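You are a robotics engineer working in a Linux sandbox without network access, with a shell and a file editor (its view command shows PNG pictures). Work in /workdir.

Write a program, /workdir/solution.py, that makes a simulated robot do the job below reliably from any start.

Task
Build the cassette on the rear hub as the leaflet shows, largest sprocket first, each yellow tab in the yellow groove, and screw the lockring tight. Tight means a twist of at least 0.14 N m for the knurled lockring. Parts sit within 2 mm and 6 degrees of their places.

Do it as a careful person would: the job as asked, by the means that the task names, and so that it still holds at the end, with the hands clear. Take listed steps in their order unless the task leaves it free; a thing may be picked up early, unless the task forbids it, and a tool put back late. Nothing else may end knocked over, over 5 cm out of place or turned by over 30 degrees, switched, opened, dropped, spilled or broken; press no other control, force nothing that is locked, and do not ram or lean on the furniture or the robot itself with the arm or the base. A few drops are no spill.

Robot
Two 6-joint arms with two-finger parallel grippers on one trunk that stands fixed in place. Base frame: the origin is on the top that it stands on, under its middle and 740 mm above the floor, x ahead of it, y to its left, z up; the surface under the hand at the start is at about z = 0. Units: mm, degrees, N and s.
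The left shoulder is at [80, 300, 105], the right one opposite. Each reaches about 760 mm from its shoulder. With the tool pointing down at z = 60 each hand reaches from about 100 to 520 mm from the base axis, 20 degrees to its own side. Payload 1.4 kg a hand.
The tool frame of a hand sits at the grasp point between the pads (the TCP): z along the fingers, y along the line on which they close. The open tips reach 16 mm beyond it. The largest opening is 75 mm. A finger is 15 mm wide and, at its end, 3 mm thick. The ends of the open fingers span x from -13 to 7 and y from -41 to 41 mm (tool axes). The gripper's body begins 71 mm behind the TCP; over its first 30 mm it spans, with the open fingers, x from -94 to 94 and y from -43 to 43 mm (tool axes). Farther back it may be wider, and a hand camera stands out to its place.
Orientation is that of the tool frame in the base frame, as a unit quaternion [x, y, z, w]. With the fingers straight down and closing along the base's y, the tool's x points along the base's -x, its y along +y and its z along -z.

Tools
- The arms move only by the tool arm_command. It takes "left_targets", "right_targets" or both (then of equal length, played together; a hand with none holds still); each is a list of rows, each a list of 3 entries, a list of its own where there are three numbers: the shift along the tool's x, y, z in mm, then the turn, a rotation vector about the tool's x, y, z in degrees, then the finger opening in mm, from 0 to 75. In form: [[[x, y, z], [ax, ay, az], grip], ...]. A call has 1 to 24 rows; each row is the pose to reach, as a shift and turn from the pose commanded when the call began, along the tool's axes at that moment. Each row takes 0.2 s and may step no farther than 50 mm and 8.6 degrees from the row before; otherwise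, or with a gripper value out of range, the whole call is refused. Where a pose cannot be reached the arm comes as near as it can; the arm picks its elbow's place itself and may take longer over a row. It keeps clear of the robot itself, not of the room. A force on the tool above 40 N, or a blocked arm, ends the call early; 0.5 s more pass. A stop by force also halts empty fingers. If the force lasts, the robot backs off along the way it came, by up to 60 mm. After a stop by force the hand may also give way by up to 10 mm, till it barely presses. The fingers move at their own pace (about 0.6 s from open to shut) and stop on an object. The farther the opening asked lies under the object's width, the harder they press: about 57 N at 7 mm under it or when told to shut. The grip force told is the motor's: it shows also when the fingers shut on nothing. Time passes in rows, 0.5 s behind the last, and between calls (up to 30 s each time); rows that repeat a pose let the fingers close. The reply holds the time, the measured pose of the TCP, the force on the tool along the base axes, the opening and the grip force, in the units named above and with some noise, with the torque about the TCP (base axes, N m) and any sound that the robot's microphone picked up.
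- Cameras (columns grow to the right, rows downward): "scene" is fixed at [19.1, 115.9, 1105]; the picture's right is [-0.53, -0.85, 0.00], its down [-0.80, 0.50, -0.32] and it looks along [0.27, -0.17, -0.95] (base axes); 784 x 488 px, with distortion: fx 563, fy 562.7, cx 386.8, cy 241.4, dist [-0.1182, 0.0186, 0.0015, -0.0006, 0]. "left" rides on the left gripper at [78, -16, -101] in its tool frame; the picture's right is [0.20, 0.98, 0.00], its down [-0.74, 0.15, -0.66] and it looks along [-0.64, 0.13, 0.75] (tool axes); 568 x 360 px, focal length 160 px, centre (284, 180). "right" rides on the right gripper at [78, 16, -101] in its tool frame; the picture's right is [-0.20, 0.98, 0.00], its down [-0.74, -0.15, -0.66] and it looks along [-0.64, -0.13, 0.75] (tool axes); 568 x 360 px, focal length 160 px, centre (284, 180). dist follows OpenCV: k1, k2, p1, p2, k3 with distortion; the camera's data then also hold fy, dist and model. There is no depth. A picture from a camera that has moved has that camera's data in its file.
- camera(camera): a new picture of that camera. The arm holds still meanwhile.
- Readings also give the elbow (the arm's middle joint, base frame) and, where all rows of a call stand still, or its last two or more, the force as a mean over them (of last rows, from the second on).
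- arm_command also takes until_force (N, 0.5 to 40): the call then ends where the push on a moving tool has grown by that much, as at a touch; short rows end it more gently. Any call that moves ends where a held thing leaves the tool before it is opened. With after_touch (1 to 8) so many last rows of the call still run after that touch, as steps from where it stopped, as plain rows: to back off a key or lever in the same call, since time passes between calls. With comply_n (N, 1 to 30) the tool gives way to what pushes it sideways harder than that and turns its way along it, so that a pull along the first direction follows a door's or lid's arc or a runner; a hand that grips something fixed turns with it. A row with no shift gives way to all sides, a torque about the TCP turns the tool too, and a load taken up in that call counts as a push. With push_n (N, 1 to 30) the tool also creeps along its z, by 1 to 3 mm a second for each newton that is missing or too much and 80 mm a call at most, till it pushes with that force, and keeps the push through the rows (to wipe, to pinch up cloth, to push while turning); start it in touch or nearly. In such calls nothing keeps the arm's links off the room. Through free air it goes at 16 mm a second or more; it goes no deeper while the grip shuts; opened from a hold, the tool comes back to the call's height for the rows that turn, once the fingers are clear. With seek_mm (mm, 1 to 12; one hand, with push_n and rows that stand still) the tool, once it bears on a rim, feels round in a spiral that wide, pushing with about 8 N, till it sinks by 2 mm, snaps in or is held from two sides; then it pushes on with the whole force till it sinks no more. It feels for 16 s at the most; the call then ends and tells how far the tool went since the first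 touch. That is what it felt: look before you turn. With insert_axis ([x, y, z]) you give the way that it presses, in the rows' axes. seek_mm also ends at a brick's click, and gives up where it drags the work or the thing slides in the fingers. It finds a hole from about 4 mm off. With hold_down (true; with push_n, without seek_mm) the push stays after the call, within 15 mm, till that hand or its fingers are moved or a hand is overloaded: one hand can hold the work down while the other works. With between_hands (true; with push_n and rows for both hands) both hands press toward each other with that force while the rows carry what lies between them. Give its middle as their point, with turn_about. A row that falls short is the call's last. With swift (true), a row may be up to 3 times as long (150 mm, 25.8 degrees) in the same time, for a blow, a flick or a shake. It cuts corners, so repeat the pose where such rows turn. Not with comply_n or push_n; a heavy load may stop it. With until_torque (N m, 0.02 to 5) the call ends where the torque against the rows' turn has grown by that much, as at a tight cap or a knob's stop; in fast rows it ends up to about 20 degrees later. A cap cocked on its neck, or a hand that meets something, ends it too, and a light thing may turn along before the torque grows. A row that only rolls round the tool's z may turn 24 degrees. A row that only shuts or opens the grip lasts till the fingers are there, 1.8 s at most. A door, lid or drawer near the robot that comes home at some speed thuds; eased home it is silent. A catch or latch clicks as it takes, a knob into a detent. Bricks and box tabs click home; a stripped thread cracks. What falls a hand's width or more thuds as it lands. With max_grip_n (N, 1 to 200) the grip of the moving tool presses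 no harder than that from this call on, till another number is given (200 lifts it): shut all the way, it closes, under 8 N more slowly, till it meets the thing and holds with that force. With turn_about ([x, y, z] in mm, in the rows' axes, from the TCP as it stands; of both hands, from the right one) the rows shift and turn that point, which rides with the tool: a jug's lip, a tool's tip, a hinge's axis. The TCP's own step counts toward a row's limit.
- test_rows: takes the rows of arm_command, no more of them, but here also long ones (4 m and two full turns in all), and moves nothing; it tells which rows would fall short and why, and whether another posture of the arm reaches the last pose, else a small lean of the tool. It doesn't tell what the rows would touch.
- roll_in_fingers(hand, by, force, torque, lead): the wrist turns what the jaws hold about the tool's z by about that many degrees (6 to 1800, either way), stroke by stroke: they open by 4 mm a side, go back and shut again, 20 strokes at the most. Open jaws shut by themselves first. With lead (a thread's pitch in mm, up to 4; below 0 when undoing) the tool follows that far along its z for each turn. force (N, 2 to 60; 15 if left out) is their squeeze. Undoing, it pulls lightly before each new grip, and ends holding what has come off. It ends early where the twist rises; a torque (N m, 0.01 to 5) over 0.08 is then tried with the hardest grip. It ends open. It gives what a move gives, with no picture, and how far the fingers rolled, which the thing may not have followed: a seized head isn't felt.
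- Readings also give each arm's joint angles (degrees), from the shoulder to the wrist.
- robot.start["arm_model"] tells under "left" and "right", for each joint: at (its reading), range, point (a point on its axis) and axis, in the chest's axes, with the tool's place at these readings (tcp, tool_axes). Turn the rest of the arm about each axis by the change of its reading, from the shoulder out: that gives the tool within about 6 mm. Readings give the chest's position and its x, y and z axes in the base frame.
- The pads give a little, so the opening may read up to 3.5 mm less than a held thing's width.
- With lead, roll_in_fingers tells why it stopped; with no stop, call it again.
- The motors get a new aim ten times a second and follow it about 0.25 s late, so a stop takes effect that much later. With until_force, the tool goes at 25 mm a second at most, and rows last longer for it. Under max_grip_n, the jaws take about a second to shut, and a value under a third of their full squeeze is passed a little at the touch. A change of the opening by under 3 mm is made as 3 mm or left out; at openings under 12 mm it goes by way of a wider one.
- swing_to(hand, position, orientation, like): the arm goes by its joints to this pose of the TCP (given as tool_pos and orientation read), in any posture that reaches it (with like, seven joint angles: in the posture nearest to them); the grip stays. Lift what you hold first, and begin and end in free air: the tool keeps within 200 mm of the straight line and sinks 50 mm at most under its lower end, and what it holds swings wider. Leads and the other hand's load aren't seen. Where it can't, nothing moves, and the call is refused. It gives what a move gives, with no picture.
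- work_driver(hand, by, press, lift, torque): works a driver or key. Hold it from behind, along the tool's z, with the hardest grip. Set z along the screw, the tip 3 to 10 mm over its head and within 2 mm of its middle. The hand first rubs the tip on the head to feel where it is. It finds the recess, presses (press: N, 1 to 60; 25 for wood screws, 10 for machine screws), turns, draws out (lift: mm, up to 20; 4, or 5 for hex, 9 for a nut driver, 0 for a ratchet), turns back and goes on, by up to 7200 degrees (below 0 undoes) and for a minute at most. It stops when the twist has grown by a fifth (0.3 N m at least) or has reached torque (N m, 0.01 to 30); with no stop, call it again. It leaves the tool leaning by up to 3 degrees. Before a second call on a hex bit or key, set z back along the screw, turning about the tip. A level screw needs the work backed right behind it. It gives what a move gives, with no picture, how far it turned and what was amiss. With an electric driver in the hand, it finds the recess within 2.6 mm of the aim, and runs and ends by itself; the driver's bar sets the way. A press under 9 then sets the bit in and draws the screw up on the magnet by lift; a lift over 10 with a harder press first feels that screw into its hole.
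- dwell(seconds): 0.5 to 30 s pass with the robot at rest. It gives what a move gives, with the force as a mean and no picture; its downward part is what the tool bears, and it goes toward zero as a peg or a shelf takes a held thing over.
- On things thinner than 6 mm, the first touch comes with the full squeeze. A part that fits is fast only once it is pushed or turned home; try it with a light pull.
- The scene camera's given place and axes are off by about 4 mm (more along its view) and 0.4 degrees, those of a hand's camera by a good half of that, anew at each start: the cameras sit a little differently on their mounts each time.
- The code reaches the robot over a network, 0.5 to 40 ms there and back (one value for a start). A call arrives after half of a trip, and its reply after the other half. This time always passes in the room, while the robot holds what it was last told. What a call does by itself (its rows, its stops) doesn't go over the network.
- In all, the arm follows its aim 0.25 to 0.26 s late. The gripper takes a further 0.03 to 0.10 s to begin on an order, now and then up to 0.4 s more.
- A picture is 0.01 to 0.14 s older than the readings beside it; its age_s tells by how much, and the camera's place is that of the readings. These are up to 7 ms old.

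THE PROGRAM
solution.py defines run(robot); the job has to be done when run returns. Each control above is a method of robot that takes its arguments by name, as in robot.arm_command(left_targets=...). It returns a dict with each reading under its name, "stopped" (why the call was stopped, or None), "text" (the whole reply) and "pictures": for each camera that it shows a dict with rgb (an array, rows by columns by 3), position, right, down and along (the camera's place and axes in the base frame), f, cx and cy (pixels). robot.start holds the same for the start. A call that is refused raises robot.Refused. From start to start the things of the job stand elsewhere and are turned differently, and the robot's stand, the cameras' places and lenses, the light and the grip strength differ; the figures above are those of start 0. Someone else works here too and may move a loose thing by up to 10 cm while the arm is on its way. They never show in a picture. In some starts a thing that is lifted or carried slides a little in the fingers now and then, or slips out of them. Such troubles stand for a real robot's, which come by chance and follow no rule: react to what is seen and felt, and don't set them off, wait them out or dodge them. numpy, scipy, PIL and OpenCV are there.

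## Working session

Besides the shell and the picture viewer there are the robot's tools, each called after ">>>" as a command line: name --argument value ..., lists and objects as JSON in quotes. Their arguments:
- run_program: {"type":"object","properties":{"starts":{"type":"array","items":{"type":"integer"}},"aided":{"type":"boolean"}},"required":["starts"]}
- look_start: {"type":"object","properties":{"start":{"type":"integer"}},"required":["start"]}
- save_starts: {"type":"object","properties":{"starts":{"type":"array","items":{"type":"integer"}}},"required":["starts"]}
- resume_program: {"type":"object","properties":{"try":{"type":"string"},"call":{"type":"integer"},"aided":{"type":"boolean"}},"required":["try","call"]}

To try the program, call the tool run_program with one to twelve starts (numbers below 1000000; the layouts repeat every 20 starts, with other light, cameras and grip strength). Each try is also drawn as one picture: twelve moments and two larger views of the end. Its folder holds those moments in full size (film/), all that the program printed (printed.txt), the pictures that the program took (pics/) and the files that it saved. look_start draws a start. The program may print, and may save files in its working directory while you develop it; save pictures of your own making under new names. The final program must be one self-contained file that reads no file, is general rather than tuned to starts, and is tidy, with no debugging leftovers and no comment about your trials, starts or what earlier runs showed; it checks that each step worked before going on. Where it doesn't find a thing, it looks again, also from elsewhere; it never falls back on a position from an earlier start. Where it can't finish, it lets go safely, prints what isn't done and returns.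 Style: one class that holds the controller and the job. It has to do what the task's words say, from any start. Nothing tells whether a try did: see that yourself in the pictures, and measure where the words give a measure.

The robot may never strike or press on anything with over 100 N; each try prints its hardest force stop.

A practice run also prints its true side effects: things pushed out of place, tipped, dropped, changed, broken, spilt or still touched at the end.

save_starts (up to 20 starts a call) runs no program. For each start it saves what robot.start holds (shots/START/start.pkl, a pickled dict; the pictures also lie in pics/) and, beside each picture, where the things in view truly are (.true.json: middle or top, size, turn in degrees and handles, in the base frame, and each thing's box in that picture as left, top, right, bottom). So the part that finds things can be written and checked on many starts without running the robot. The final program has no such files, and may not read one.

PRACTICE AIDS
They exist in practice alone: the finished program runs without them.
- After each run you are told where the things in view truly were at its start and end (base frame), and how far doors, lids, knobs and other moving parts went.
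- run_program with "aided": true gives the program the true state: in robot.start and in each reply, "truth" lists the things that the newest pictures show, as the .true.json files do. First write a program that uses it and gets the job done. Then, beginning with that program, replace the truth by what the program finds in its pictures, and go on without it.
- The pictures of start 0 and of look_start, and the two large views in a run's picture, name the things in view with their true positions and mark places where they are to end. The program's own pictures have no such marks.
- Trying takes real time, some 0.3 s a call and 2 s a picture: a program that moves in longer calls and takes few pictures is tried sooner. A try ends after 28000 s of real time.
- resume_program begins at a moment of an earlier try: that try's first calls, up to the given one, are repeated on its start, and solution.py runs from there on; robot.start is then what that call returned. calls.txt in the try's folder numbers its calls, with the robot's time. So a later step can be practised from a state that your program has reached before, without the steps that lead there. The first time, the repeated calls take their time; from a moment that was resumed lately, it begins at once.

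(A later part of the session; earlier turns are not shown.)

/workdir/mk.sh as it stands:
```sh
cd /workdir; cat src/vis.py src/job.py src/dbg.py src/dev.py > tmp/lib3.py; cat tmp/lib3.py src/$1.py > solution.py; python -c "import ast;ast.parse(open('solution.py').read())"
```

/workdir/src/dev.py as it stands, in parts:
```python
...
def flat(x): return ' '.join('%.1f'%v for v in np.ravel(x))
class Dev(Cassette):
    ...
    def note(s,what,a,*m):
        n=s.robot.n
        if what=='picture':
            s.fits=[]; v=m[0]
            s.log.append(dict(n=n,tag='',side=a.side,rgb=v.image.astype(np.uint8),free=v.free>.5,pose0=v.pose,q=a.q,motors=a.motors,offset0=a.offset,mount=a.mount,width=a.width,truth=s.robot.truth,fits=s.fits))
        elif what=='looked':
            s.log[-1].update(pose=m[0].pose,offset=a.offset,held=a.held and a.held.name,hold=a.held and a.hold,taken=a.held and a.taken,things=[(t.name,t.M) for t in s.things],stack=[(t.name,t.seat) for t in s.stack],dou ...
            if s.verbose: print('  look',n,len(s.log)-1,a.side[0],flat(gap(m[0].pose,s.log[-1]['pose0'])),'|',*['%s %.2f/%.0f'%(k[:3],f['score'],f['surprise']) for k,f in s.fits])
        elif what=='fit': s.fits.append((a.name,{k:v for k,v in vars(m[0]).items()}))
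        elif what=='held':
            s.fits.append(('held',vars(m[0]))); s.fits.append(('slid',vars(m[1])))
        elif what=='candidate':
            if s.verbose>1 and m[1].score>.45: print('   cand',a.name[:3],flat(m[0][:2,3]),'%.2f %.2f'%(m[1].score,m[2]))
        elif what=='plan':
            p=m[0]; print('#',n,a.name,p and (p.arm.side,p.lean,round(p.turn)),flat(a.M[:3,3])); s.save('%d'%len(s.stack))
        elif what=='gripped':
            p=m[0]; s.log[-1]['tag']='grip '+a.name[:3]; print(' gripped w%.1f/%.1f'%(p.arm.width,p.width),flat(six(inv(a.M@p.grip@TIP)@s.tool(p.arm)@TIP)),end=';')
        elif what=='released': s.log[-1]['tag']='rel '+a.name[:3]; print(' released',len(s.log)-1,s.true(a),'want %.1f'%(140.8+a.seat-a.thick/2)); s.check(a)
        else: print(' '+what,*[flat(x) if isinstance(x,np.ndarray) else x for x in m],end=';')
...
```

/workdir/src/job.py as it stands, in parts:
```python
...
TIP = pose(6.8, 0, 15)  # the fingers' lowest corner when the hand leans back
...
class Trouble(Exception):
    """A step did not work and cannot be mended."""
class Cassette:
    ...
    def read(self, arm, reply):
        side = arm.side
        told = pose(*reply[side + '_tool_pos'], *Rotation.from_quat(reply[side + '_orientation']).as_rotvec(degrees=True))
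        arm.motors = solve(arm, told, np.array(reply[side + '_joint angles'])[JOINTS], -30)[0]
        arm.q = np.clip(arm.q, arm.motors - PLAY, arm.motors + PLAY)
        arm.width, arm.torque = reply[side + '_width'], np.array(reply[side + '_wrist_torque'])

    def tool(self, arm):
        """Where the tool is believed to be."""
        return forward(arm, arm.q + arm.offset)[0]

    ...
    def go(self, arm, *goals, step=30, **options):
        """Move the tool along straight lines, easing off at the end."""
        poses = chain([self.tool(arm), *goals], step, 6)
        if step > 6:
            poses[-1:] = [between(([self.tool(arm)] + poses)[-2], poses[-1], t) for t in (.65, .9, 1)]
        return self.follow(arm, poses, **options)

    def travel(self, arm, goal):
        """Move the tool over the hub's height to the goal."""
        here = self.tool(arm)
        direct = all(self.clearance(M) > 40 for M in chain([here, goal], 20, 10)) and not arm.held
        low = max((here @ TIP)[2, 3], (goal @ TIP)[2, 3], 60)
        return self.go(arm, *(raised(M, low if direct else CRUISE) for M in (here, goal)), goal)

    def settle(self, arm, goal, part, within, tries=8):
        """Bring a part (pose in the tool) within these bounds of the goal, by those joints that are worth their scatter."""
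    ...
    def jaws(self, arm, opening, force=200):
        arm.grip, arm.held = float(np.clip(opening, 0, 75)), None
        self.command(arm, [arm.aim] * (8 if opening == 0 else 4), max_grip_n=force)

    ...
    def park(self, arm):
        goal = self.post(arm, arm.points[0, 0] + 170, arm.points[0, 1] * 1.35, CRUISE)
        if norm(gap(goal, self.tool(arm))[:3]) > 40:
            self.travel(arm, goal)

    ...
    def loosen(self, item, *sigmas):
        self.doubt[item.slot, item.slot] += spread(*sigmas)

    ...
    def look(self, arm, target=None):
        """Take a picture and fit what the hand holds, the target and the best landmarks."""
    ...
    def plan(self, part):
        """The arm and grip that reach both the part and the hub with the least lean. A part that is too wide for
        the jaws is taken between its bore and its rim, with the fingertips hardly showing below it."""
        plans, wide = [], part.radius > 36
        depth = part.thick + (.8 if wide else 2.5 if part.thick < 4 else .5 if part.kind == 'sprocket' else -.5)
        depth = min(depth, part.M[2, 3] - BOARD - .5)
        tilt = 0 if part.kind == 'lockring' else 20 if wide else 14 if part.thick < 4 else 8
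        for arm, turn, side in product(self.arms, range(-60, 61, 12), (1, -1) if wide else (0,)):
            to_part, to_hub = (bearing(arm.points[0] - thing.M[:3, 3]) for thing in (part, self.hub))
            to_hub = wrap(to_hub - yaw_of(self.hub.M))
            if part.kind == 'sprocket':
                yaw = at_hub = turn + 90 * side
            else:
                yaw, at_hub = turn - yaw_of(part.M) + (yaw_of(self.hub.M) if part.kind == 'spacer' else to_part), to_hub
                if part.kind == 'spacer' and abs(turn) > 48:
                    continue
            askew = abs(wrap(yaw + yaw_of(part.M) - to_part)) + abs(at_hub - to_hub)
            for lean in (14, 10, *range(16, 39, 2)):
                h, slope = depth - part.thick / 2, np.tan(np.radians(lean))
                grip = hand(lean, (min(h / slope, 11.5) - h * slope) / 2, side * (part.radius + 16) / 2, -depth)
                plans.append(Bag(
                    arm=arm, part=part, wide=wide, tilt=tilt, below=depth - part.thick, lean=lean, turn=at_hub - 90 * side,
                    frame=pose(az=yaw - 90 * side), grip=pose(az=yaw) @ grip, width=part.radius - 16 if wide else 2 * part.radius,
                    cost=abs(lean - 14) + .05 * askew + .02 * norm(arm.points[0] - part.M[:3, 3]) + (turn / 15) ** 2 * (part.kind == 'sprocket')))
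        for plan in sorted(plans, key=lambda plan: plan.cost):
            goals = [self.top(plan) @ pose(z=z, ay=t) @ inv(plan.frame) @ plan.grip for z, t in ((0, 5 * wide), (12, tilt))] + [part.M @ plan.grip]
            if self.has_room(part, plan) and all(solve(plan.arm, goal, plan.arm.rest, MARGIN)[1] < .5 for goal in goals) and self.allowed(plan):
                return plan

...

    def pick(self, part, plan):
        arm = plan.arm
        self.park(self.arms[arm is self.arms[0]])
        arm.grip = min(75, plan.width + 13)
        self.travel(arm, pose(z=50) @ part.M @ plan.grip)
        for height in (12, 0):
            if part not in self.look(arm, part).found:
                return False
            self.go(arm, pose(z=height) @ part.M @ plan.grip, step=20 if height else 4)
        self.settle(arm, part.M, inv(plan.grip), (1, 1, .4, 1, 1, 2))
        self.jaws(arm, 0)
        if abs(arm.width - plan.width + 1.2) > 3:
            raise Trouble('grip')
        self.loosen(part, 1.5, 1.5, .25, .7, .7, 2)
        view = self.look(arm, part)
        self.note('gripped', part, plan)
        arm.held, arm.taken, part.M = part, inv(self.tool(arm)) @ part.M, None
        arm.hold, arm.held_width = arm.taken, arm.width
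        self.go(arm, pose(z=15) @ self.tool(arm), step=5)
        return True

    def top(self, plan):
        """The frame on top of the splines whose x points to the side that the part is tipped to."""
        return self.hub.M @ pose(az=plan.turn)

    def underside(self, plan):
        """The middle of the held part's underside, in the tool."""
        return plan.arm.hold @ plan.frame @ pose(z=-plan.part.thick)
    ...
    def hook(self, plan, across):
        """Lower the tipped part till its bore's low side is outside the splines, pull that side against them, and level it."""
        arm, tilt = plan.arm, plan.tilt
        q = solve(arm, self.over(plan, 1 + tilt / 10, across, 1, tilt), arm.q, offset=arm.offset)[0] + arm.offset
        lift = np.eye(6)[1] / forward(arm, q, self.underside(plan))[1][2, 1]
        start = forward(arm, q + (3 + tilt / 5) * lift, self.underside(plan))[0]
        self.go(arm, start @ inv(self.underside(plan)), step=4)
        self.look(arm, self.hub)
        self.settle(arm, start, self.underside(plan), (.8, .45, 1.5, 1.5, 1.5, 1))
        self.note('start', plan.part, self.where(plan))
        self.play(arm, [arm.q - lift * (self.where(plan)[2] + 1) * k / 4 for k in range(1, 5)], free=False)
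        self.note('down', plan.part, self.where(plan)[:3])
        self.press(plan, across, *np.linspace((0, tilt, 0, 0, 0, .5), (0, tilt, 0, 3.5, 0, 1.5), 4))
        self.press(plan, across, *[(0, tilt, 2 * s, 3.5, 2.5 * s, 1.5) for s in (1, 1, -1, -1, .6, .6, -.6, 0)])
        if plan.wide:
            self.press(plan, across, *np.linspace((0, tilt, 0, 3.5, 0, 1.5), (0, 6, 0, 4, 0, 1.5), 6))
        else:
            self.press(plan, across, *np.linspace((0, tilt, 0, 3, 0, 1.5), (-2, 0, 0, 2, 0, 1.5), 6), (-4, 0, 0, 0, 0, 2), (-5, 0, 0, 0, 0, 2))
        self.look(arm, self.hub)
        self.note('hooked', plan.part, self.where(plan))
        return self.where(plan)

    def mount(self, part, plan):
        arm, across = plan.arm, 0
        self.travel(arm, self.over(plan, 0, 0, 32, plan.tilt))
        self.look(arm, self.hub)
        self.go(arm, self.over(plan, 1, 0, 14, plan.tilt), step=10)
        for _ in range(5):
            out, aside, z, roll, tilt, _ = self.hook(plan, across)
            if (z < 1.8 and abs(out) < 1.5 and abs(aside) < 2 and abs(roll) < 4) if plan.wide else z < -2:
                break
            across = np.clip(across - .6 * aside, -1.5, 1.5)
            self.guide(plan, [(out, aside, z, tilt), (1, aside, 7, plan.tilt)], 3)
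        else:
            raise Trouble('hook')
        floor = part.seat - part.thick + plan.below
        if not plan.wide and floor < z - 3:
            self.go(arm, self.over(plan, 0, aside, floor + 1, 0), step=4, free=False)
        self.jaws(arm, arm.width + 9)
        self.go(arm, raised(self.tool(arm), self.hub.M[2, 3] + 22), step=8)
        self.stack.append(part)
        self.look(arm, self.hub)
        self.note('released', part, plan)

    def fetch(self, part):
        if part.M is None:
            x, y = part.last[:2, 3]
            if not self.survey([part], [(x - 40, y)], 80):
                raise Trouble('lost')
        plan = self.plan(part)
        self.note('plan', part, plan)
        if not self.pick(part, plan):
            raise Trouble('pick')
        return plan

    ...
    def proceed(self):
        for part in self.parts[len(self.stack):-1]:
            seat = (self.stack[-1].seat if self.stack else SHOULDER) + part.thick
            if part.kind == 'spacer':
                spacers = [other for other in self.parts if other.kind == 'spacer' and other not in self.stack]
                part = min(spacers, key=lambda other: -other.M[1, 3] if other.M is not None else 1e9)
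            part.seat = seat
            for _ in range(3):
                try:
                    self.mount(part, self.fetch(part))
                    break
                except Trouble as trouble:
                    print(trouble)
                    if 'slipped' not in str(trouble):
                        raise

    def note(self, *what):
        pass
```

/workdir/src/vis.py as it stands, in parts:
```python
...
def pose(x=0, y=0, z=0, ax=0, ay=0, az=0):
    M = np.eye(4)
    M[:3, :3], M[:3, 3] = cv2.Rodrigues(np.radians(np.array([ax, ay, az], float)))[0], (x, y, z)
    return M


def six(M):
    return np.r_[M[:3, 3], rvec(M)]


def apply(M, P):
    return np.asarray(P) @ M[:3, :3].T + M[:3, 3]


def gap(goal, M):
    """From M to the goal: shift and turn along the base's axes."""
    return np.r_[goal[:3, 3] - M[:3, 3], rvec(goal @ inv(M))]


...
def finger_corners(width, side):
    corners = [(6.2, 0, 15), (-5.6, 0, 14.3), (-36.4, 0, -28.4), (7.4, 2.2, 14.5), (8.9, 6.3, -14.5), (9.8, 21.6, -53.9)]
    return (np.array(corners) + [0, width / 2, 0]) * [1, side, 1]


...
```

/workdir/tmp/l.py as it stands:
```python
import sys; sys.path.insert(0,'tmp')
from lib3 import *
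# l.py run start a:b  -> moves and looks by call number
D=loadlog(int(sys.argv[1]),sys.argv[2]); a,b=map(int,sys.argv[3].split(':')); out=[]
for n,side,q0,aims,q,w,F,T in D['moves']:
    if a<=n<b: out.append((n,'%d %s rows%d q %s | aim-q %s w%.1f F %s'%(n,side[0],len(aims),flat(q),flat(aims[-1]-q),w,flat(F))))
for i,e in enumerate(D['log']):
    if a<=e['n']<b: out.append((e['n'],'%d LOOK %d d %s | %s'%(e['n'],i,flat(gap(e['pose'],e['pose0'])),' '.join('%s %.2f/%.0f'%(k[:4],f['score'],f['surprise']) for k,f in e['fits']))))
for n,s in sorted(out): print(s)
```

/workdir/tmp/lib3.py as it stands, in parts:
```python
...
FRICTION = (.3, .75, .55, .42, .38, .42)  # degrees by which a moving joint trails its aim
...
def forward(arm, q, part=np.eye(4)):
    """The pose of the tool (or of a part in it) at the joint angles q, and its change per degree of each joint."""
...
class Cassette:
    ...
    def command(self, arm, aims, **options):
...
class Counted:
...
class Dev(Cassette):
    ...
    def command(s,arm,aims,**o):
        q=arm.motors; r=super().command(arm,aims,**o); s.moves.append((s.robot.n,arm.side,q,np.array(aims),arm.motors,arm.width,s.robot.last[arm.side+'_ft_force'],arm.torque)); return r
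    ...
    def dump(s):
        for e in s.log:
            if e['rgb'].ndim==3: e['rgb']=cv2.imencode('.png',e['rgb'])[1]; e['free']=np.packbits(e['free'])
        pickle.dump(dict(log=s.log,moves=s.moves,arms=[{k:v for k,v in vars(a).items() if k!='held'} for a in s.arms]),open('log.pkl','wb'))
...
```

View /workdir/tmp/a.png

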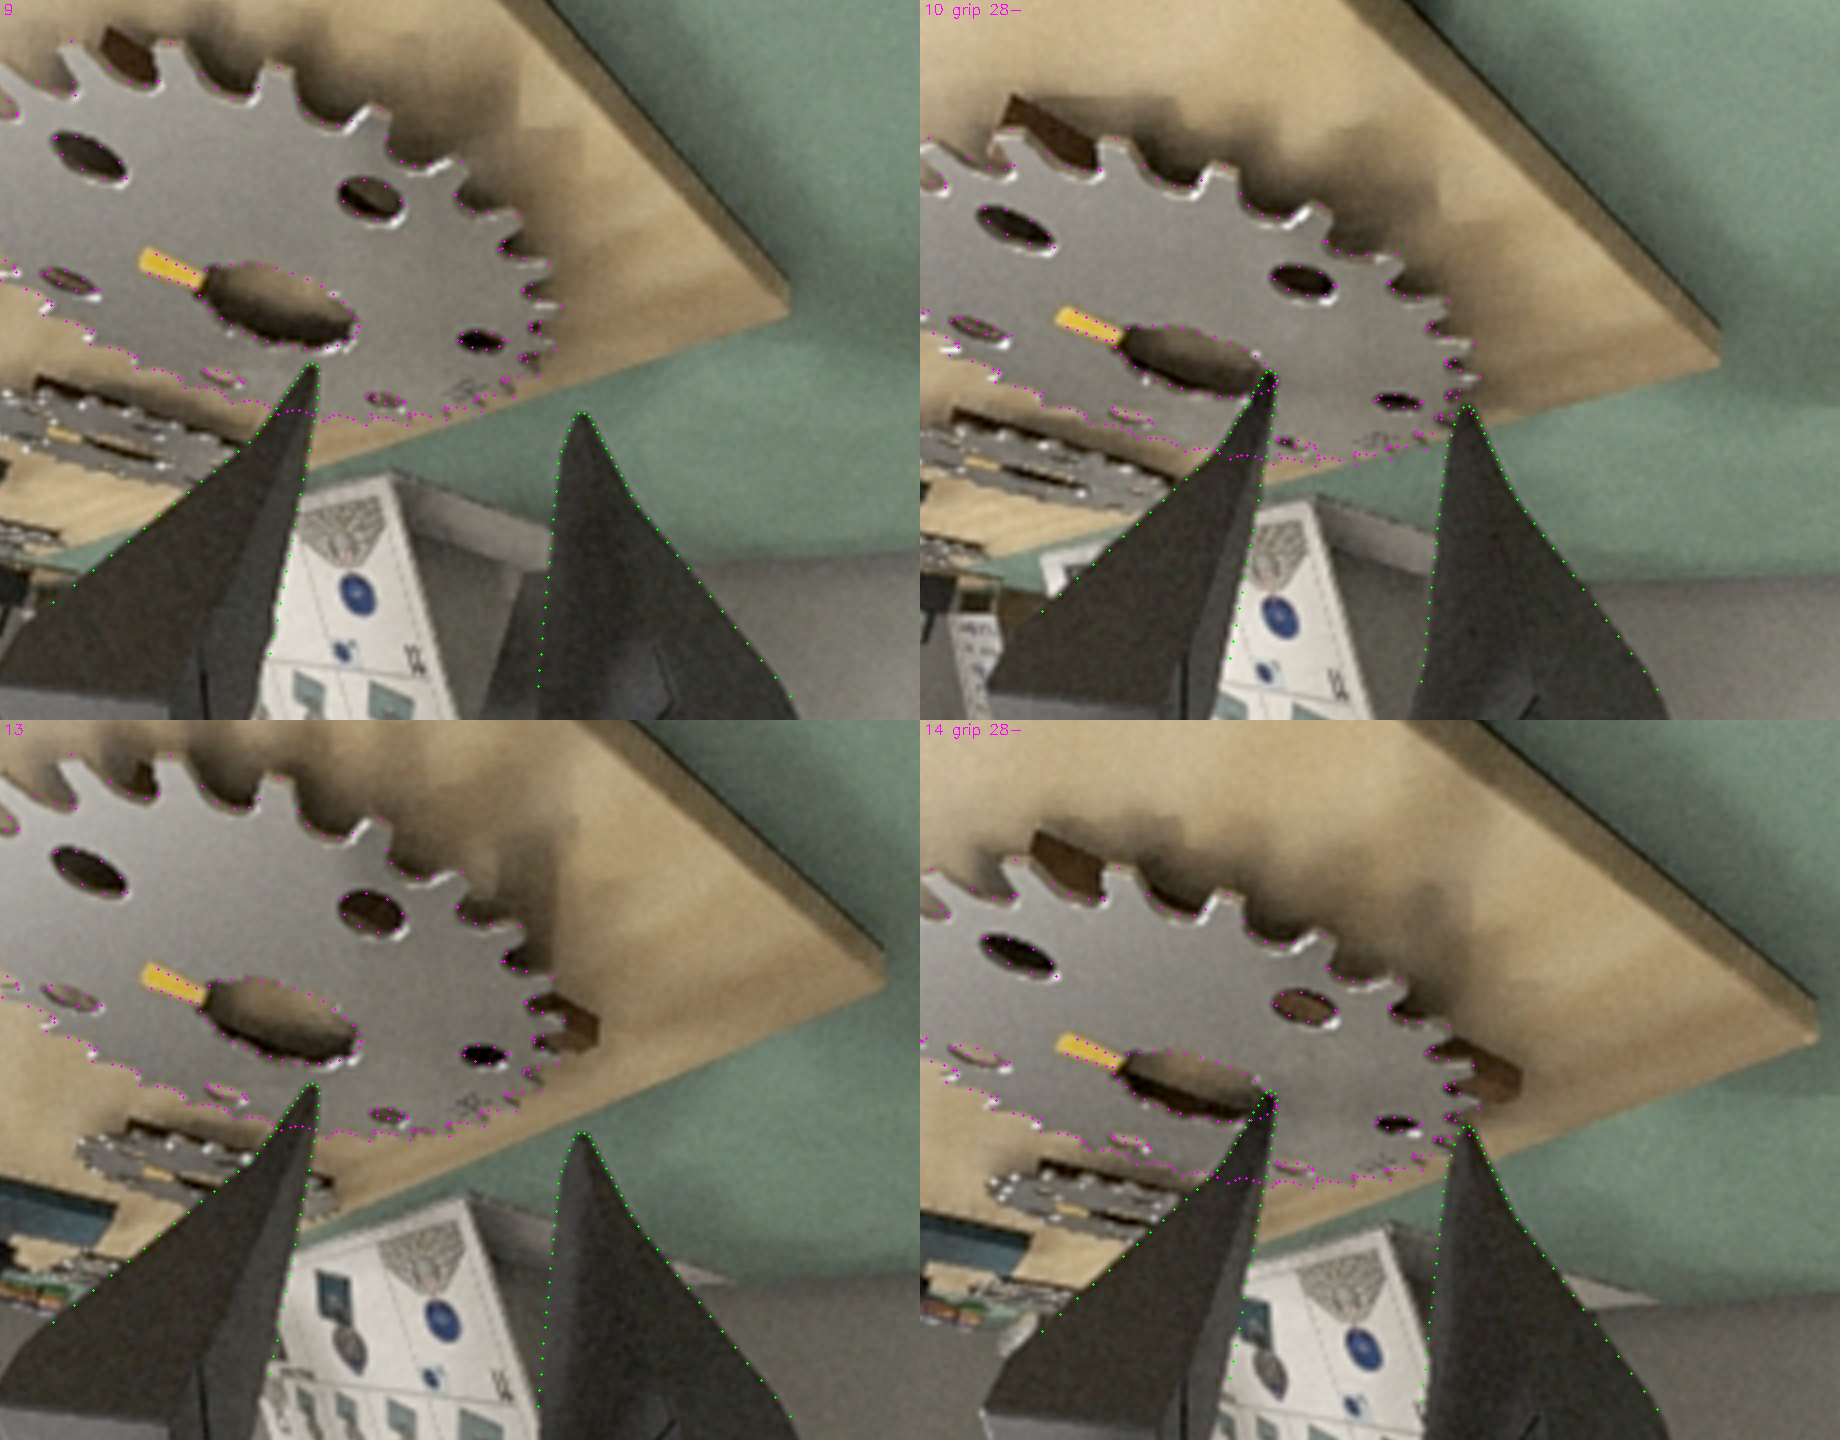

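```bash
cd /workdir && python - <<'E'
s=open('src/job.py').read()
s=s.replace("depth = part.thick + (.8 if wide else","depth = part.thick + (2 if wide else")
old=s[s.index("    def pick(self"):s.index("    def top(self")]
new='''    def pick(self, part, plan):
        arm = plan.arm
        self.park(self.arms[arm is self.arms[0]])
        arm.grip = min(75, plan.width + 13)
        self.travel(arm, pose(z=50) @ part.M @ plan.grip)
        for height in (10, 0, None):
            if part not in self.look(arm, part).found:
                part.last, part.M = part.M, None
                raise Trouble('it was not where it had been seen')
            if height is not None:
                self.go(arm, pose(z=height) @ part.M @ plan.grip, step=20 if height else 4)
        self.settle(arm, part.M, inv(plan.grip), (1.2, 1.2, .5, 1, 1, 2.5))
        self.jaws(arm, plan.width - 10)
        self.loosen(part, 1.5, 1.5, .25, .7, .7, 2)
        view = self.look(arm, part)
        tips = apply(inv(part.M) @ self.tool(arm), [finger_corners(plan.width, s)[0] for s in (-1, 1)])
        self.note('gripped', part, plan, tips[:, 2] + part.thick)
        if part not in view.found or abs(arm.width - plan.width + 1) > 3.5 or abs(tips[:, 2] + part.thick + plan.below).max() > 1.3:
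            self.jaws(arm, plan.width + 13)
            self.go(arm, pose(z=30) @ self.tool(arm), step=8)
            raise Trouble('the grip was not good')
        plan.below = -part.thick - tips[norm(tips[:, :2], axis=1).argmin(), 2]
        arm.held, arm.taken, part.M = part, inv(self.tool(arm)) @ part.M, None
        arm.hold, arm.held_width = arm.taken, arm.width
        self.go(arm, pose(z=15) @ self.tool(arm), step=5)

'''
s=s.replace(old,new)
s=s.replace("""        if not self.pick(part, plan):
            raise Trouble('pick')
""","""        self.pick(part, plan)
""")
s=s.replace("if 'slipped' not in str(trouble):","if str(trouble) in ('hook', 'lost', 'not seated'):")
s=s.replace("""                        raise
""","""                        raise
            else:
                raise Trouble('gave up')
""")
s=s.replace("(0, 6, 0, 4, 0, 1.5), 6))","(0, np.clip(3.3 * plan.below + .5, 6, 8.5), 0, 4, 0, 1.5), 6))")
s=s.replace("(8 if opening == 0 else 4)","(6 if opening < arm.width else 4)")
s=s.replace("if (z < 1.8 and","if (z < 2.2 and")
open('src/job.py','w').write(s)
s=open('src/dev.py').read()
s=s.replace("flat(six(inv(a.M@p.grip@TIP)@s.tool(p.arm)@TIP)),end=';')","flat(gap(s.tool(p.arm)@inv(p.grip),a.M)[[0,1,5]]),'tips',flat(m[1]),end=';')")
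open('src/dev.py','w').write(s)
E
sh mk.sh y2
```

```text
(no output)
```

>>> run_program --starts '[2,0]' --aided true

```text
start 2: the program crashed; ended at 328 s after 251 calls; force stops 0; side effects: none; picture: runs/036_start2/film.png
truly, at the start (base frame, mm): twenty eight tooth sprocket middle [425.0, 335.0, 17.0], turned -82.0 degrees; cassette spacer middle [226.0, 244.0, 17.0], turned -90.0 degrees; twenty six tooth sprocket middle [428.0, -298.0, 17.0], turned -104.0 degrees; cassette spacer middle [226.0, 169.0, 17.0], turned -90.0 degrees; twenty four tooth sprocket middle [435.0, 190.0, 17.0], turned -85.0 degrees; cassette spacer middle [226.0, 94.0, 17.0], turned -90.0 degrees; twenty two tooth sprocket middle [438.0, -160.0, 17.0], turned -73.0 degrees; cassette spacer middle [226.0, 19.0, 17.0], turned -90.0 degrees; twenty tooth sprocket middle [285.0, 350.0, 17.0], turned -99.0 degrees; cassette spacer middle [226.0, -56.0, 17.0], turned -90.0 degrees; eighteen tooth sprocket middle [295.0, -315.0, 17.0], turned -78.0 degrees; cassette spacer middle [226.0, -131.0, 17.0], turned -90.0 degrees; sixteen tooth sprocket middle [310.0, 235.0, 17.0], turned -96.0 degrees; cassette spacer middle [226.0, -206.0, 17.0], turned -90.0 degrees; fourteen tooth sprocket middle [320.0, -208.0, 17.0], turned -106.0 degrees; twelve tooth sprocket middle [320.0, 142.0, 18.0], turned -80.0 degrees
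truly, at the end (base frame, mm): twenty eight tooth sprocket middle [351.0, 20.0, 106.0], turned -90.0 degrees; twenty six tooth sprocket middle [351.0, 20.0, 110.0], turned -90.0 degrees; twenty four tooth sprocket middle [351.0, 20.0, 115.0], turned -90.0 degrees; cassette spacer middle [351.0, 19.0, 117.0], turned -86.0 degrees; twenty two tooth sprocket middle [438.0, -160.0, 17.0], turned -73.0 degrees; cassette spacer middle [226.0, 19.0, 17.0], turned -90.0 degrees; twenty tooth sprocket middle [285.0, 350.0, 17.0], turned -99.0 degrees; cassette spacer middle [226.0, -56.0, 17.0], turned -90.0 degrees; eighteen tooth sprocket middle [295.0, -315.0, 17.0], turned -78.0 degrees; cassette spacer middle [226.0, -131.0, 17.0], turned -90.0 degrees; sixteen tooth sprocket middle [310.0, 235.0, 17.0], turned -96.0 degrees; cassette spacer middle [226.0, -206.0, 17.0], turned -90.0 degrees; fourteen tooth sprocket middle [320.0, -208.0, 17.0], turned -106.0 degrees; twelve tooth sprocket middle [320.0, 142.0, 18.0], turned -80.0 degrees; knurled lockring middle [287.0, -101.0, 15.0], turned -19.0 degrees; rear hub middle [351.0, 20.0, 79.0], turned -90.0 degrees
# 40 28-tooth sprocket ('left', 14, 12) 422.4 331.8 17.8
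 gripped w41.8/43.0 -1.1 0.7 0.1 tips -3.5 -3.5;the grip was not good
# 51 28-tooth sprocket ('left', 14, 12) 424.4 332.5 17.8
 gripped w41.8/43.0 -1.5 1.1 -1.0 tips -1.6 -1.5; start 3.2 -0.5 8.7 0.8 21.1 0.2; down 2.9 0.3 5.2; hooked -0.1 0.6 2.9 0.5 5.5 0.3; start 3.1 -1.4 7.6 1.2 20.0 0.0; down 2.5 -1.7 1.0; hooked 0.9 -1.6 1.9 -0.5 5.5 -0.2; released 24 [([350.0, 20.0, 106.0], -90.0, 0)] want 106.0
# 91 spacer ('left', 14, -44) 224.1 243.1 18.5
 gripped w39.6/40.5 0.6 0.1 0.2 tips -3.0 -3.3; start 2.7 0.1 7.7 -0.7 14.5 -0.1; down 1.5 0.7 3.4; hooked -0.1 0.3 -6.7 1.1 7.4 -0.5; released 32 [([350.0, 20.0, 108.0], -147.0, 0)] want 108.2
# 118 26-tooth sprocket ('right', 14, -12) 423.4 -303.3 17.9
 gripped w37.8/39.0 -1.1 0.0 -0.5 tips -2.2 -2.4; start 4.1 1.0 8.8 -0.6 20.9 -0.2; down 3.4 -0.2 2.7; hooked -1.0 1.4 2.2 -2.6 7.3 0.4; start 3.3 -0.5 8.4 -0.6 19.7 -0.1; down 3.1 -0.3 2.4; hooked -1.0 1.5 2.2 -2.2 7.9 -0.2; released 42 [([351.0, 20.0, 110.0], -90.0, 0)] want 110.3
# 162 spacer ('left', 14, -44) 223.8 167.0 18.5
 gripped w39.6/40.5 -0.8 -0.1 -0.0 tips -2.7 -2.9; start 2.5 -0.0 5.9 0.5 14.2 -0.5; down 2.2 0.3 3.4; hooked 0.2 -0.0 -7.6 -0.2 1.3 0.1; released 50 [([350.0, 19.0, 112.0], -99.0, 0)] want 112.5
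# 188 24-tooth sprocket ('left', 14, 12) 432.9 184.6 18.0
 gripped w33.8/34.9 -0.8 0.2 0.1 tips -1.4 -1.1; start 4.3 -0.6 8.6 1.6 20.3 0.3; down 3.2 -0.9 1.1; hooked 1.1 -0.6 0.7 -1.0 5.7 0.1; released 58 [([351.0, 20.0, 115.0], -91.0, 0)] want 114.6
# 222 spacer ('left', 14, -44) 224.0 92.1 18.5
 gripped w39.6/40.5 -0.7 0.0 0.3 tips -2.3 -2.7; start 2.8 0.2 6.9 0.2 14.8 -0.2; down 1.5 0.3 0.9; hooked -0.8 0.1 -7.7 0.0 1.0 0.4; released 66 [([351.0, 19.0, 117.0], -86.0, 0)] want 116.8
Traceback (most recent call last):
  File "solution.py", line 923, in run
    try: c.build(); c.save('end')
         ~~~~~~~^^
  File "solution.py", line 801, in build
    self.proceed()
    ~~~~~~~~~~~~^^
  File "solution.py", line 812, in proceed
    self.mount(part, self.fetch(part))
                     ~~~~~~~~~~^^^^^^
  File "solution.py", line 791, in fetch
    x, y = part.last[:2, 3]
           ^^^^^^^^^
AttributeError: 'Bag' object has no attribute 'last'

start 0: the program ran to its end; ended at 281 s after 207 calls; force stops 0; side effects: none; picture: runs/036_start0/film.png
truly, at the start (base frame, mm): twenty eight tooth sprocket middle [425.0, 185.0, 17.0], turned -82.0 degrees; cassette spacer middle [226.0, 94.0, 17.0], turned -90.0 degrees; twenty six tooth sprocket middle [428.0, -448.0, 17.0], turned -104.0 degrees; cassette spacer middle [226.0, 19.0, 17.0], turned -90.0 degrees; twenty four tooth sprocket middle [435.0, 40.0, 17.0], turned -85.0 degrees; cassette spacer middle [226.0, -56.0, 17.0], turned -90.0 degrees; twenty two tooth sprocket middle [438.0, -310.0, 17.0], turned -73.0 degrees; cassette spacer middle [226.0, -131.0, 17.0], turned -90.0 degrees; twenty tooth sprocket middle [285.0, 200.0, 17.0], turned -99.0 degrees; cassette spacer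 middle [226.0, -206.0, 17.0], turned -90.0 degrees; eighteen tooth sprocket middle [295.0, -465.0, 17.0], turned -78.0 degrees; cassette spacer middle [226.0, -281.0, 17.0], turned -90.0 degrees; sixteen tooth sprocket middle [310.0, 85.0, 17.0], turned -96.0 degrees; cassette spacer middle [226.0, -356.0, 17.0], turned -90.0 degrees; fourteen tooth sprocket middle [320.0, -358.0, 17.0], turned -106.0 degrees; twelve tooth sprocket middle [320.0, -8.0, 18.0], turned -80.0 degrees
truly, at the end (base frame, mm): twenty eight tooth sprocket middle [350.0, -130.0, 106.0], turned -90.0 degrees; twenty six tooth sprocket middle [350.0, -130.0, 110.0], turned -90.0 degrees; cassette spacer middle [350.0, -131.0, 112.0], turned -107.0 degrees; twenty four tooth sprocket middle [432.0, 39.0, 17.0], turned -86.0 degrees; cassette spacer middle [226.0, -56.0, 17.0], turned -90.0 degrees; twenty two tooth sprocket middle [438.0, -310.0, 17.0], turned -73.0 degrees; cassette spacer middle [226.0, -131.0, 17.0], turned -90.0 degrees; twenty tooth sprocket middle [285.0, 200.0, 17.0], turned -99.0 degrees; cassette spacer middle [226.0, -206.0, 17.0], turned -90.0 degrees; eighteen tooth sprocket middle [295.0, -465.0, 17.0], turned -78.0 degrees; cassette spacer middle [226.0, -281.0, 17.0], turned -90.0 degrees; sixteen tooth sprocket middle [310.0, 85.0, 17.0], turned -96.0 degrees; cassette spacer middle [226.0, -356.0, 17.0], turned -90.0 degrees; fourteen tooth sprocket middle [320.0, -358.0, 17.0], turned -106.0 degrees; twelve tooth sprocket middle [320.0, -8.0, 18.0], turned -80.0 degrees; rear hub middle [350.0, -130.0, 79.0], turned -90.0 degrees
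# 29 28-tooth sprocket ('left', 32, 24) 422.2 179.6 17.8
 gripped w41.8/43.0 -1.1 1.0 -1.6 tips -2.3 -2.4; start 2.5 -0.7 9.8 0.1 19.6 0.2; down 3.1 -0.1 2.0; hooked 1.1 -1.5 0.5 1.0 8.1 -0.5; released 15 [([350.0, -130.0, 106.0], -90.0, 0)] want 106.0
 test right hand would fall short: row 2, 3 (row 2: the arm would meet the other arm; short by 256.0 mm and 39.0 degrees; no clear posture reaches the last pose from here; it does with the tool turned by [-;# 61 spacer ('right', 14, 32) 221.8 93.4 18.5
 gripped w39.5/40.5 -0.4 -0.6 -0.0 tips -3.0 -3.0; start 3.2 0.1 7.3 0.6 14.7 -0.1; down 2.3 -0.5 0.3; hooked 0.2 -0.4 -6.0 -0.6 0.1 -0.3; released 23 [([350.0, -131.0, 108.0], -106.0, 0)] want 108.2
# 94 26-tooth sprocket ('right', 14, -12) 413.1 -452.9 17.8
 gripped w37.6/39.0 -1.1 -0.3 -0.0 tips -1.9 -2.0; start 4.0 0.3 8.2 -1.1 21.4 -0.2; down 3.3 0.5 0.7; hooked 0.8 0.8 1.0 0.7 6.5 0.2; released 31 [([350.0, -130.0, 110.0], -90.0, 0)] want 110.3
# 123 spacer ('right', 14, 31) 220.3 18.0 18.5
 gripped w39.5/40.5 0.0 -0.2 0.0 tips -1.9 -2.5; start 3.2 0.2 7.2 -0.3 14.8 0.1; down 1.7 0.2 -0.6; hooked 0.2 -0.3 -9.1 -0.2 0.1 -0.3; released 39 [([350.0, -130.0, 112.0], -107.0, 0)] want 112.5
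# 149 24-tooth sprocket ('right', 16, -36) 430.6 34.7 17.9
 gripped w35.0/34.9 -0.8 0.8 -0.3 tips -5.4 -5.3;the grip was not good
# 168 24-tooth sprocket ('right', 16, -36) 428.5 34.5 17.9
 gripped w33.8/34.9 0.4 1.7 -1.1 tips -1.3 -0.8;  STOP 183 stopped in row 2 (right hand): the held thing left the tool; the commanded pose is now the measured one
it slipped out of the fingers
 test right hand would fall short: row 2, 3 (row 2: the arm would meet the other arm; short by 136.0 mm and 27.0 degrees; no clear posture reaches the last pose from here);# 189 24-tooth sprocket ('right', 16, -36) 428.8 34.8 17.8
 gripped w25.1/34.9 3.7 4.9 2.6 tips 3.7 3.4;the grip was not good
TROUBLE gave up
```

```bash
cd /workdir && python tmp/l.py 36 2 41:63 | cut -c1-170; echo; python tmp/l.py 36 0 150:207 | cut -c1-170
```

```text
41 l rows16 q -6.9 28.5 77.3 71.1 76.2 -77.7 | aim-q -0.3 0.7 0.5 -0.5 -0.5 -0.1 w56.2 F 0.7 0.0 0.3
42 LOOK 11 d 0.2 -1.0 -2.2 -0.4 0.2 -0.3 | 28-t 0.96/1 20-t 0.90/0 16-t 0.95/1 24-t 0.73/1 12-t 0.77/2
43 l rows5 q -7.3 30.2 84.3 62.7 76.2 -77.5 | aim-q -0.2 0.5 0.6 -0.8 0.2 0.6 w56.2 F -1.9 -1.4 -0.2
44 LOOK 12 d 0.0 0.8 0.3 0.0 -0.1 0.0 | 28-t 0.91/1 20-t 0.83/0 16-t 0.86/0
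45 l rows3 q -6.9 30.8 85.7 60.5 76.2 -77.5 | aim-q 0.3 0.4 0.8 -0.7 0.3 -0.1 w56.2 F -0.3 -0.1 1.2
46 LOOK 13 d -0.3 1.0 -0.0 0.0 -0.0 0.1 | 28-t 0.90/1 20-t 0.73/1 16-t 0.83/0
47 l rows6 q -6.8 30.7 86.0 60.3 76.5 -77.5 | aim-q 0.1 0.4 0.5 -0.5 0.1 -0.2 w41.8 F 0.2 0.3 2.5
48 LOOK 14 d 0.1 -0.2 -0.1 -0.0 0.0 -0.0 | 28-t 0.90/1 20-t 0.74/0 16-t 0.82/0
49 l rows4 q -6.8 30.8 86.0 60.2 76.5 -77.5 | aim-q 0.1 0.4 0.5 -0.5 0.1 -0.2 w55.8 F 0.4 0.0 1.0
50 l rows6 q -6.8 30.2 80.5 66.5 76.4 -77.5 | aim-q 0.1 -1.2 -0.2 0.1 -0.0 0.3 w55.8 F -0.1 0.0 -0.6
52 l rows5 q -6.6 29.3 76.8 70.6 76.4 -77.3 | aim-q 0.2 -1.1 0.3 0.1 -0.1 0.0 w55.8 F 1.4 -0.4 0.0
53 LOOK 15 d -0.5 0.4 -0.4 -0.0 0.1 0.0 | 28-t 0.97/0 20-t 0.88/0 16-t 0.96/0 24-t 0.78/0 12-t 0.76/1
54 l rows4 q -6.7 30.4 83.5 63.0 76.1 -77.7 | aim-q 0.1 0.5 0.8 -0.6 -0.2 0.1 w55.8 F 0.4 -0.4 -0.5
55 LOOK 16 d 0.0 -0.1 0.4 0.0 -0.0 0.0 | 28-t 0.92/0 20-t 0.81/0 16-t 0.87/0
56 l rows3 q -7.0 30.8 86.1 60.3 76.5 -77.4 | aim-q -0.3 0.6 -0.0 -0.1 0.1 0.5 w55.8 F 1.7 -0.8 0.7
57 LOOK 17 d 0.2 -0.2 -0.1 -0.1 -0.0 0.0 | 28-t 0.89/0 20-t 0.75/1 16-t 0.82/0
58 l rows1 q -6.8 30.7 86.1 60.3 76.5 -77.0 | aim-q -0.1 -0.2 -0.8 0.4 -0.0 0.3 w55.8 F -1.3 -0.4 -0.9
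59 l rows1 q -6.8 30.7 86.1 60.2 76.4 -77.1 | aim-q -0.1 -0.3 -1.0 0.5 0.1 -0.2 w55.8 F 0.8 -1.0 0.3
60 l rows1 q -6.8 30.8 85.5 60.5 76.4 -77.2 | aim-q 0.0 -0.4 -0.6 0.3 -0.0 -0.3 w55.8 F -0.1 -0.7 -0.3
61 l rows6 q -6.8 30.7 85.7 60.6 76.5 -77.4 | aim-q 0.0 -0.2 -0.7 0.3 -0.1 -0.2 w41.8 F -0.3 0.4 0.0
62 LOOK 18 d 0.1 0.0 -0.1 0.0 0.0 -0.0 | 28-t 0.91/2 20-t 0.73/0 16-t 0.83/0

150 r rows22 q 40.2 55.7 30.3 73.8 86.1 -18.0 | aim-q 0.1 -0.1 1.0 -0.9 -0.1 -0.1 w48.6 F -2.4 -2.4 -1.9
151 LOOK 40 d -0.6 0.1 -1.6 -0.2 0.4 0.5 | 24-t 0.95/0 16-t 0.86/2 20-t 0.58/0
152 r rows5 q 39.4 53.6 44.6 63.4 86.5 -17.5 | aim-q -0.2 -1.0 -0.2 -0.1 0.2 0.4 w48.6 F -1.6 -1.3 -1.0
153 LOOK 41 d 1.3 0.4 -0.3 0.3 -0.3 -0.0 | 24-t 0.91/2 16-t 0.81/0 20-t 0.49/0
154 r rows2 q 39.8 53.3 45.9 62.5 86.4 -17.6 | aim-q 0.4 -1.1 1.2 -1.1 0.1 -0.2 w48.6 F 3.6 2.8 -0.4
155 LOOK 42 d 1.0 -1.6 -0.4 -0.0 0.1 -0.3 | 24-t 0.90/5 16-t 0.79/0 20-t 0.47/1
156 r rows1 q 40.3 53.2 47.3 61.3 86.5 -17.6 | aim-q 0.3 -0.5 -0.3 0.0 0.0 -0.3 w48.6 F -0.7 -1.3 0.2
157 r rows1 q 40.2 53.3 46.9 61.8 86.3 -17.6 | aim-q 0.2 -0.7 -0.5 0.6 0.2 0.1 w48.6 F -0.5 -0.7 -1.2
158 r rows1 q 40.2 53.1 46.6 62.1 86.4 -17.7 | aim-q 0.0 -0.3 -0.7 0.5 -0.1 -0.6 w48.6 F -1.0 -0.4 -1.7
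159 r rows1 q 40.2 53.0 46.6 61.9 86.4 -17.7 | aim-q 0.0 -0.5 0.6 -0.6 0.1 0.0 w48.6 F 1.3 0.5 1.1
160 r rows1 q 40.2 53.2 46.7 61.5 86.5 -17.9 | aim-q 0.0 -0.8 0.6 -0.4 -0.0 -0.3 w48.6 F 1.4 1.2 0.6
161 r rows1 q 40.0 53.1 46.9 61.8 86.4 -17.8 | aim-q 0.2 -0.5 -0.9 0.7 0.1 0.5 w48.6 F -2.6 -2.3 -1.6
162 r rows1 q 40.0 53.1 45.8 62.1 86.4 -17.8 | aim-q -0.0 -0.5 0.1 -0.2 0.0 -0.4 w48.6 F -1.4 -0.4 0.4
163 r rows1 q 40.0 53.1 47.4 61.4 86.4 -17.7 | aim-q 0.0 -0.5 -0.2 -0.1 0.1 -0.0 w48.6 F 4.4 3.5 2.4
164 r rows6 q 40.1 53.2 47.3 61.4 86.5 -17.8 | aim-q -0.0 -0.6 -0.2 -0.0 -0.0 0.1 w35.0 F 1.9 1.9 0.8
165 LOOK 43 d -1.5 1.6 0.1 0.1 0.2 0.1 | 24-t 0.90/1 16-t 0.79/4 20-t 0.47/2
166 r rows4 q 40.0 53.2 47.4 61.3 86.4 -17.8 | aim-q 0.0 -0.7 -0.2 -0.0 0.1 0.1 w47.9 F 1.4 1.0 -0.8
167 r rows6 q 40.1 53.4 38.9 69.0 86.4 -17.8 | aim-q -0.1 1.2 -1.4 1.0 0.0 0.1 w47.9 F -0.7 -0.4 -0.7
169 r rows13 q 40.1 55.0 30.7 73.8 86.2 -18.4 | aim-q 0.3 0.3 0.5 -0.2 0.0 -0.2 w47.9 F 0.1 -0.6 0.0
170 LOOK 44 d -1.1 -0.2 -0.2 -0.4 0.2 0.1 | 24-t 0.96/2 16-t 0.87/3 20-t 0.58/0
171 r rows5 q 39.8 53.0 44.1 64.3 86.3 -18.1 | aim-q -0.3 -1.0 0.6 -0.9 0.0 0.2 w47.9 F 1.9 2.2 0.3
172 LOOK 45 d 0.6 0.9 0.4 0.2 -0.3 0.1 | 24-t 0.92/1 16-t 0.85/1 20-t 0.52/0
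173 r rows3 q 39.7 52.6 47.8 61.1 86.3 -18.3 | aim-q -0.3 -1.0 0.3 -0.5 -0.1 -0.2 w47.9 F 2.4 1.7 0.5
174 LOOK 46 d 0.3 -0.1 -0.0 0.1 -0.0 -0.1 | 24-t 0.91/1 16-t 0.78/0 20-t 0.46/1
175 r rows1 q 39.8 52.6 47.6 61.7 86.3 -18.2 | aim-q -0.1 -0.3 -0.4 0.2 -0.2 -0.1 w47.9 F -0.8 -0.7 -1.2
176 r rows1 q 40.0 52.7 47.4 61.1 86.7 -18.2 | aim-q 0.4 -0.5 0.2 -0.3 0.1 0.0 w47.9 F 2.2 1.8 0.3
177 r rows1 q 39.6 52.7 47.5 61.7 86.1 -18.3 | aim-q -0.3 -0.3 -0.1 0.1 -0.1 -0.3 w47.9 F -1.6 -2.0 -1.2
178 r rows1 q 39.7 52.6 47.1 61.8 86.2 -18.1 | aim-q -0.1 -0.2 0.5 -1.0 -0.1 0.2 w47.9 F -0.3 -0.9 -1.1
179 r rows1 q 39.8 52.8 46.8 61.9 86.2 -18.3 | aim-q -0.0 -0.4 1.2 -1.2 0.0 0.1 w47.9 F -0.3 0.3 0.9
180 r rows1 q 39.8 52.7 47.6 61.1 86.2 -18.0 | aim-q 0.0 -0.2 0.5 -0.4 0.0 0.1 w47.9 F -2.6 -1.1 -0.6
181 r rows6 q 39.8 52.6 47.4 61.0 86.0 -18.1 | aim-q -0.0 -0.1 0.7 -0.3 0.2 0.2 w33.8 F 1.0 0.1 1.5
182 LOOK 47 d 0.1 -0.2 -0.2 0.2 0.1 -0.1 | 24-t 0.90/3 16-t 0.80/0 20-t 0.48/1
184 r rows24 q -23.1 -8.5 93.1 86.7 91.2 3.5 | aim-q -0.6 -0.3 0.5 -0.2 0.3 -0.8 w25.1 F 2.0 0.0 1.7
185 r rows4 q -30.0 -8.3 93.0 86.7 91.8 1.5 | aim-q -0.5 -0.5 0.7 -0.2 0.4 -0.4 w25.1 F 0.8 0.7 -0.2
186 l rows4 q -33.2 -9.5 94.2 86.4 90.8 0.2 | aim-q 0.1 -0.0 -0.2 0.2 0.5 0.2 w74.9 F -0.3 -0.3 -0.1
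187 l rows21 q 38.4 46.7 42.5 85.2 90.9 0.8 | aim-q 0.1 1.3 -0.3 0.2 0.1 -0.4 w74.9 F -0.1 0.5 0.1
188 LOOK 48 d 1.1 -0.5 -1.2 0.0 0.1 0.3 | 12-t 0.94/0 16-t 0.88/3 24-t 0.90/1
190 l rows21 q -32.8 -10.2 95.4 86.3 90.7 -0.1 | aim-q 0.0 0.4 -0.5 0.3 0.6 0.0 w74.9 F -1.6 -0.6 -0.1
191 r rows24 q 40.1 41.3 31.5 73.0 86.5 -18.9 | aim-q 0.3 0.3 0.1 -1.0 0.4 0.5 w47.9 F 0.8 0.6 0.3
192 r rows7 q 40.3 54.8 32.1 72.7 86.7 -19.0 | aim-q 0.1 0.9 -0.4 0.1 -0.2 -0.4 w47.9 F -3.5 -2.9 -1.7
193 LOOK 49 d -1.2 -0.2 0.3 -0.2 -0.0 0.2 | 24-t 0.96/0 16-t 0.85/1 20-t 0.58/1
194 r rows5 q 39.4 53.9 44.8 63.8 86.2 -18.9 | aim-q -0.2 0.6 -0.6 0.1 -0.2 0.2 w47.9 F 2.1 1.3 1.0
195 LOOK 50 d 1.7 0.6 -0.0 0.1 -0.2 -0.0 | 24-t 0.91/2 16-t 0.77/0 20-t 0.49/1
196 r rows2 q 39.8 52.9 47.3 61.5 86.2 -18.8 | aim-q 0.4 -0.7 -0.1 -0.0 -0.3 0.2 w47.9 F 4.9 2.0 1.1
197 LOOK 51 d 1.4 -1.8 -0.3 -0.1 0.1 -0.2 | 24-t 0.91/4 16-t 0.78/0 20-t 0.47/1
198 r rows1 q 40.4 53.1 47.3 61.6 86.4 -18.9 | aim-q 0.3 -0.1 -0.9 0.4 -0.1 -0.0 w47.9 F -1.8 -2.2 -1.0
199 r rows1 q 40.4 52.9 46.2 62.1 86.3 -18.9 | aim-q 0.1 0.2 -0.3 0.2 -0.3 -0.2 w47.9 F -1.5 -3.2 -0.4
200 r rows1 q 40.3 53.0 46.1 62.2 86.3 -18.7 | aim-q 0.1 -0.1 0.9 -0.5 -0.0 0.3 w47.9 F -1.5 -1.6 0.3
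201 r rows1 q 40.3 53.0 47.3 61.5 86.3 -18.7 | aim-q -0.0 0.1 -0.3 0.1 -0.0 -0.1 w47.9 F 1.4 1.1 0.4
202 r rows1 q 40.4 53.0 47.1 61.7 86.3 -18.5 | aim-q -0.0 -0.1 -0.8 0.3 -0.0 0.2 w47.9 F -2.1 -2.5 -1.0
203 r rows1 q 40.4 53.0 46.7 61.7 86.3 -18.6 | aim-q 0.0 0.0 -0.6 0.4 0.0 -0.1 w47.9 F -2.8 -2.7 -2.0
204 r rows6 q 40.4 52.9 45.9 61.8 86.4 -18.6 | aim-q 0.0 0.1 0.2 0.4 -0.1 -0.0 w25.1 F -0.8 -1.5 -0.9
205 LOOK 52 d -0.4 1.2 0.3 0.2 0.0 0.3 | 24-t 0.91/5 16-t 0.82/1 20-t 0.49/1
206 r rows4 q 40.4 52.9 46.1 61.8 86.4 -18.6 | aim-q 0.0 0.1 0.1 0.4 -0.1 -0.0 w47.9 F 1.4 0.6 -0.2
```

```bash
cd /workdir && cat > src/y6.py <<'E'
def run(robot):
    c=Dev(Counted(robot)); arm=c.arms[1]; rng=np.random.default_rng(1); out=[]
    for name,q0 in (('far',[20,50,47,62,86,-18]),('mid',[0,25,86,60,78,-50])):
        q0=np.array(q0,float); M=forward(arm,q0)[0]; c.travel(arm,pose(z=max(0,70-M[2,3]))@M); q0=arm.motors.copy(); print(name,flat(q0))
        for var in 'ABCD':
            for j in (1,2):
                R=[]
                for k in range(14):
                    c.command(arm,[arm.motors]); q=arm.motors.copy()
                    d=np.zeros(6); d[j]=rng.uniform(.1,.4)*(1 if q[j]<q0[j] else -1); lead=np.sign(d)*FRICTION
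                    rows=dict(A=[q+d+lead],B=[q+lead*.8,q+lead+d/2,q+lead+d],C=[q+d+lead,q+d+lead,q+d],D=[q+d+lead,q+d])[var]
                    c.command(arm,rows); q1=arm.motors.copy()
                    s=np.sign(d[j]); R.append([abs(d[j]),s,(q1-q-d)[j]*s,np.abs(np.delete(q1-q,j)).max()])
                    out.append((name,var,j,q,d,q1))
                R=np.array(R); print(' ',var,j,'err+ %.2f±%.2f err- %.2f±%.2f others %.2f max %.2f'%(R[R[:,1]>0,2].mean(),R[R[:,1]>0,2].std(),R[R[:,1]<0,2].mean(),R[R[:,1]<0,2].std(),R[:,3].mean(),R[:,3].max()))
    pickle.dump(out,open('out.pkl','wb'))
E
sh mk.sh y6
```

```text
(no output)
```

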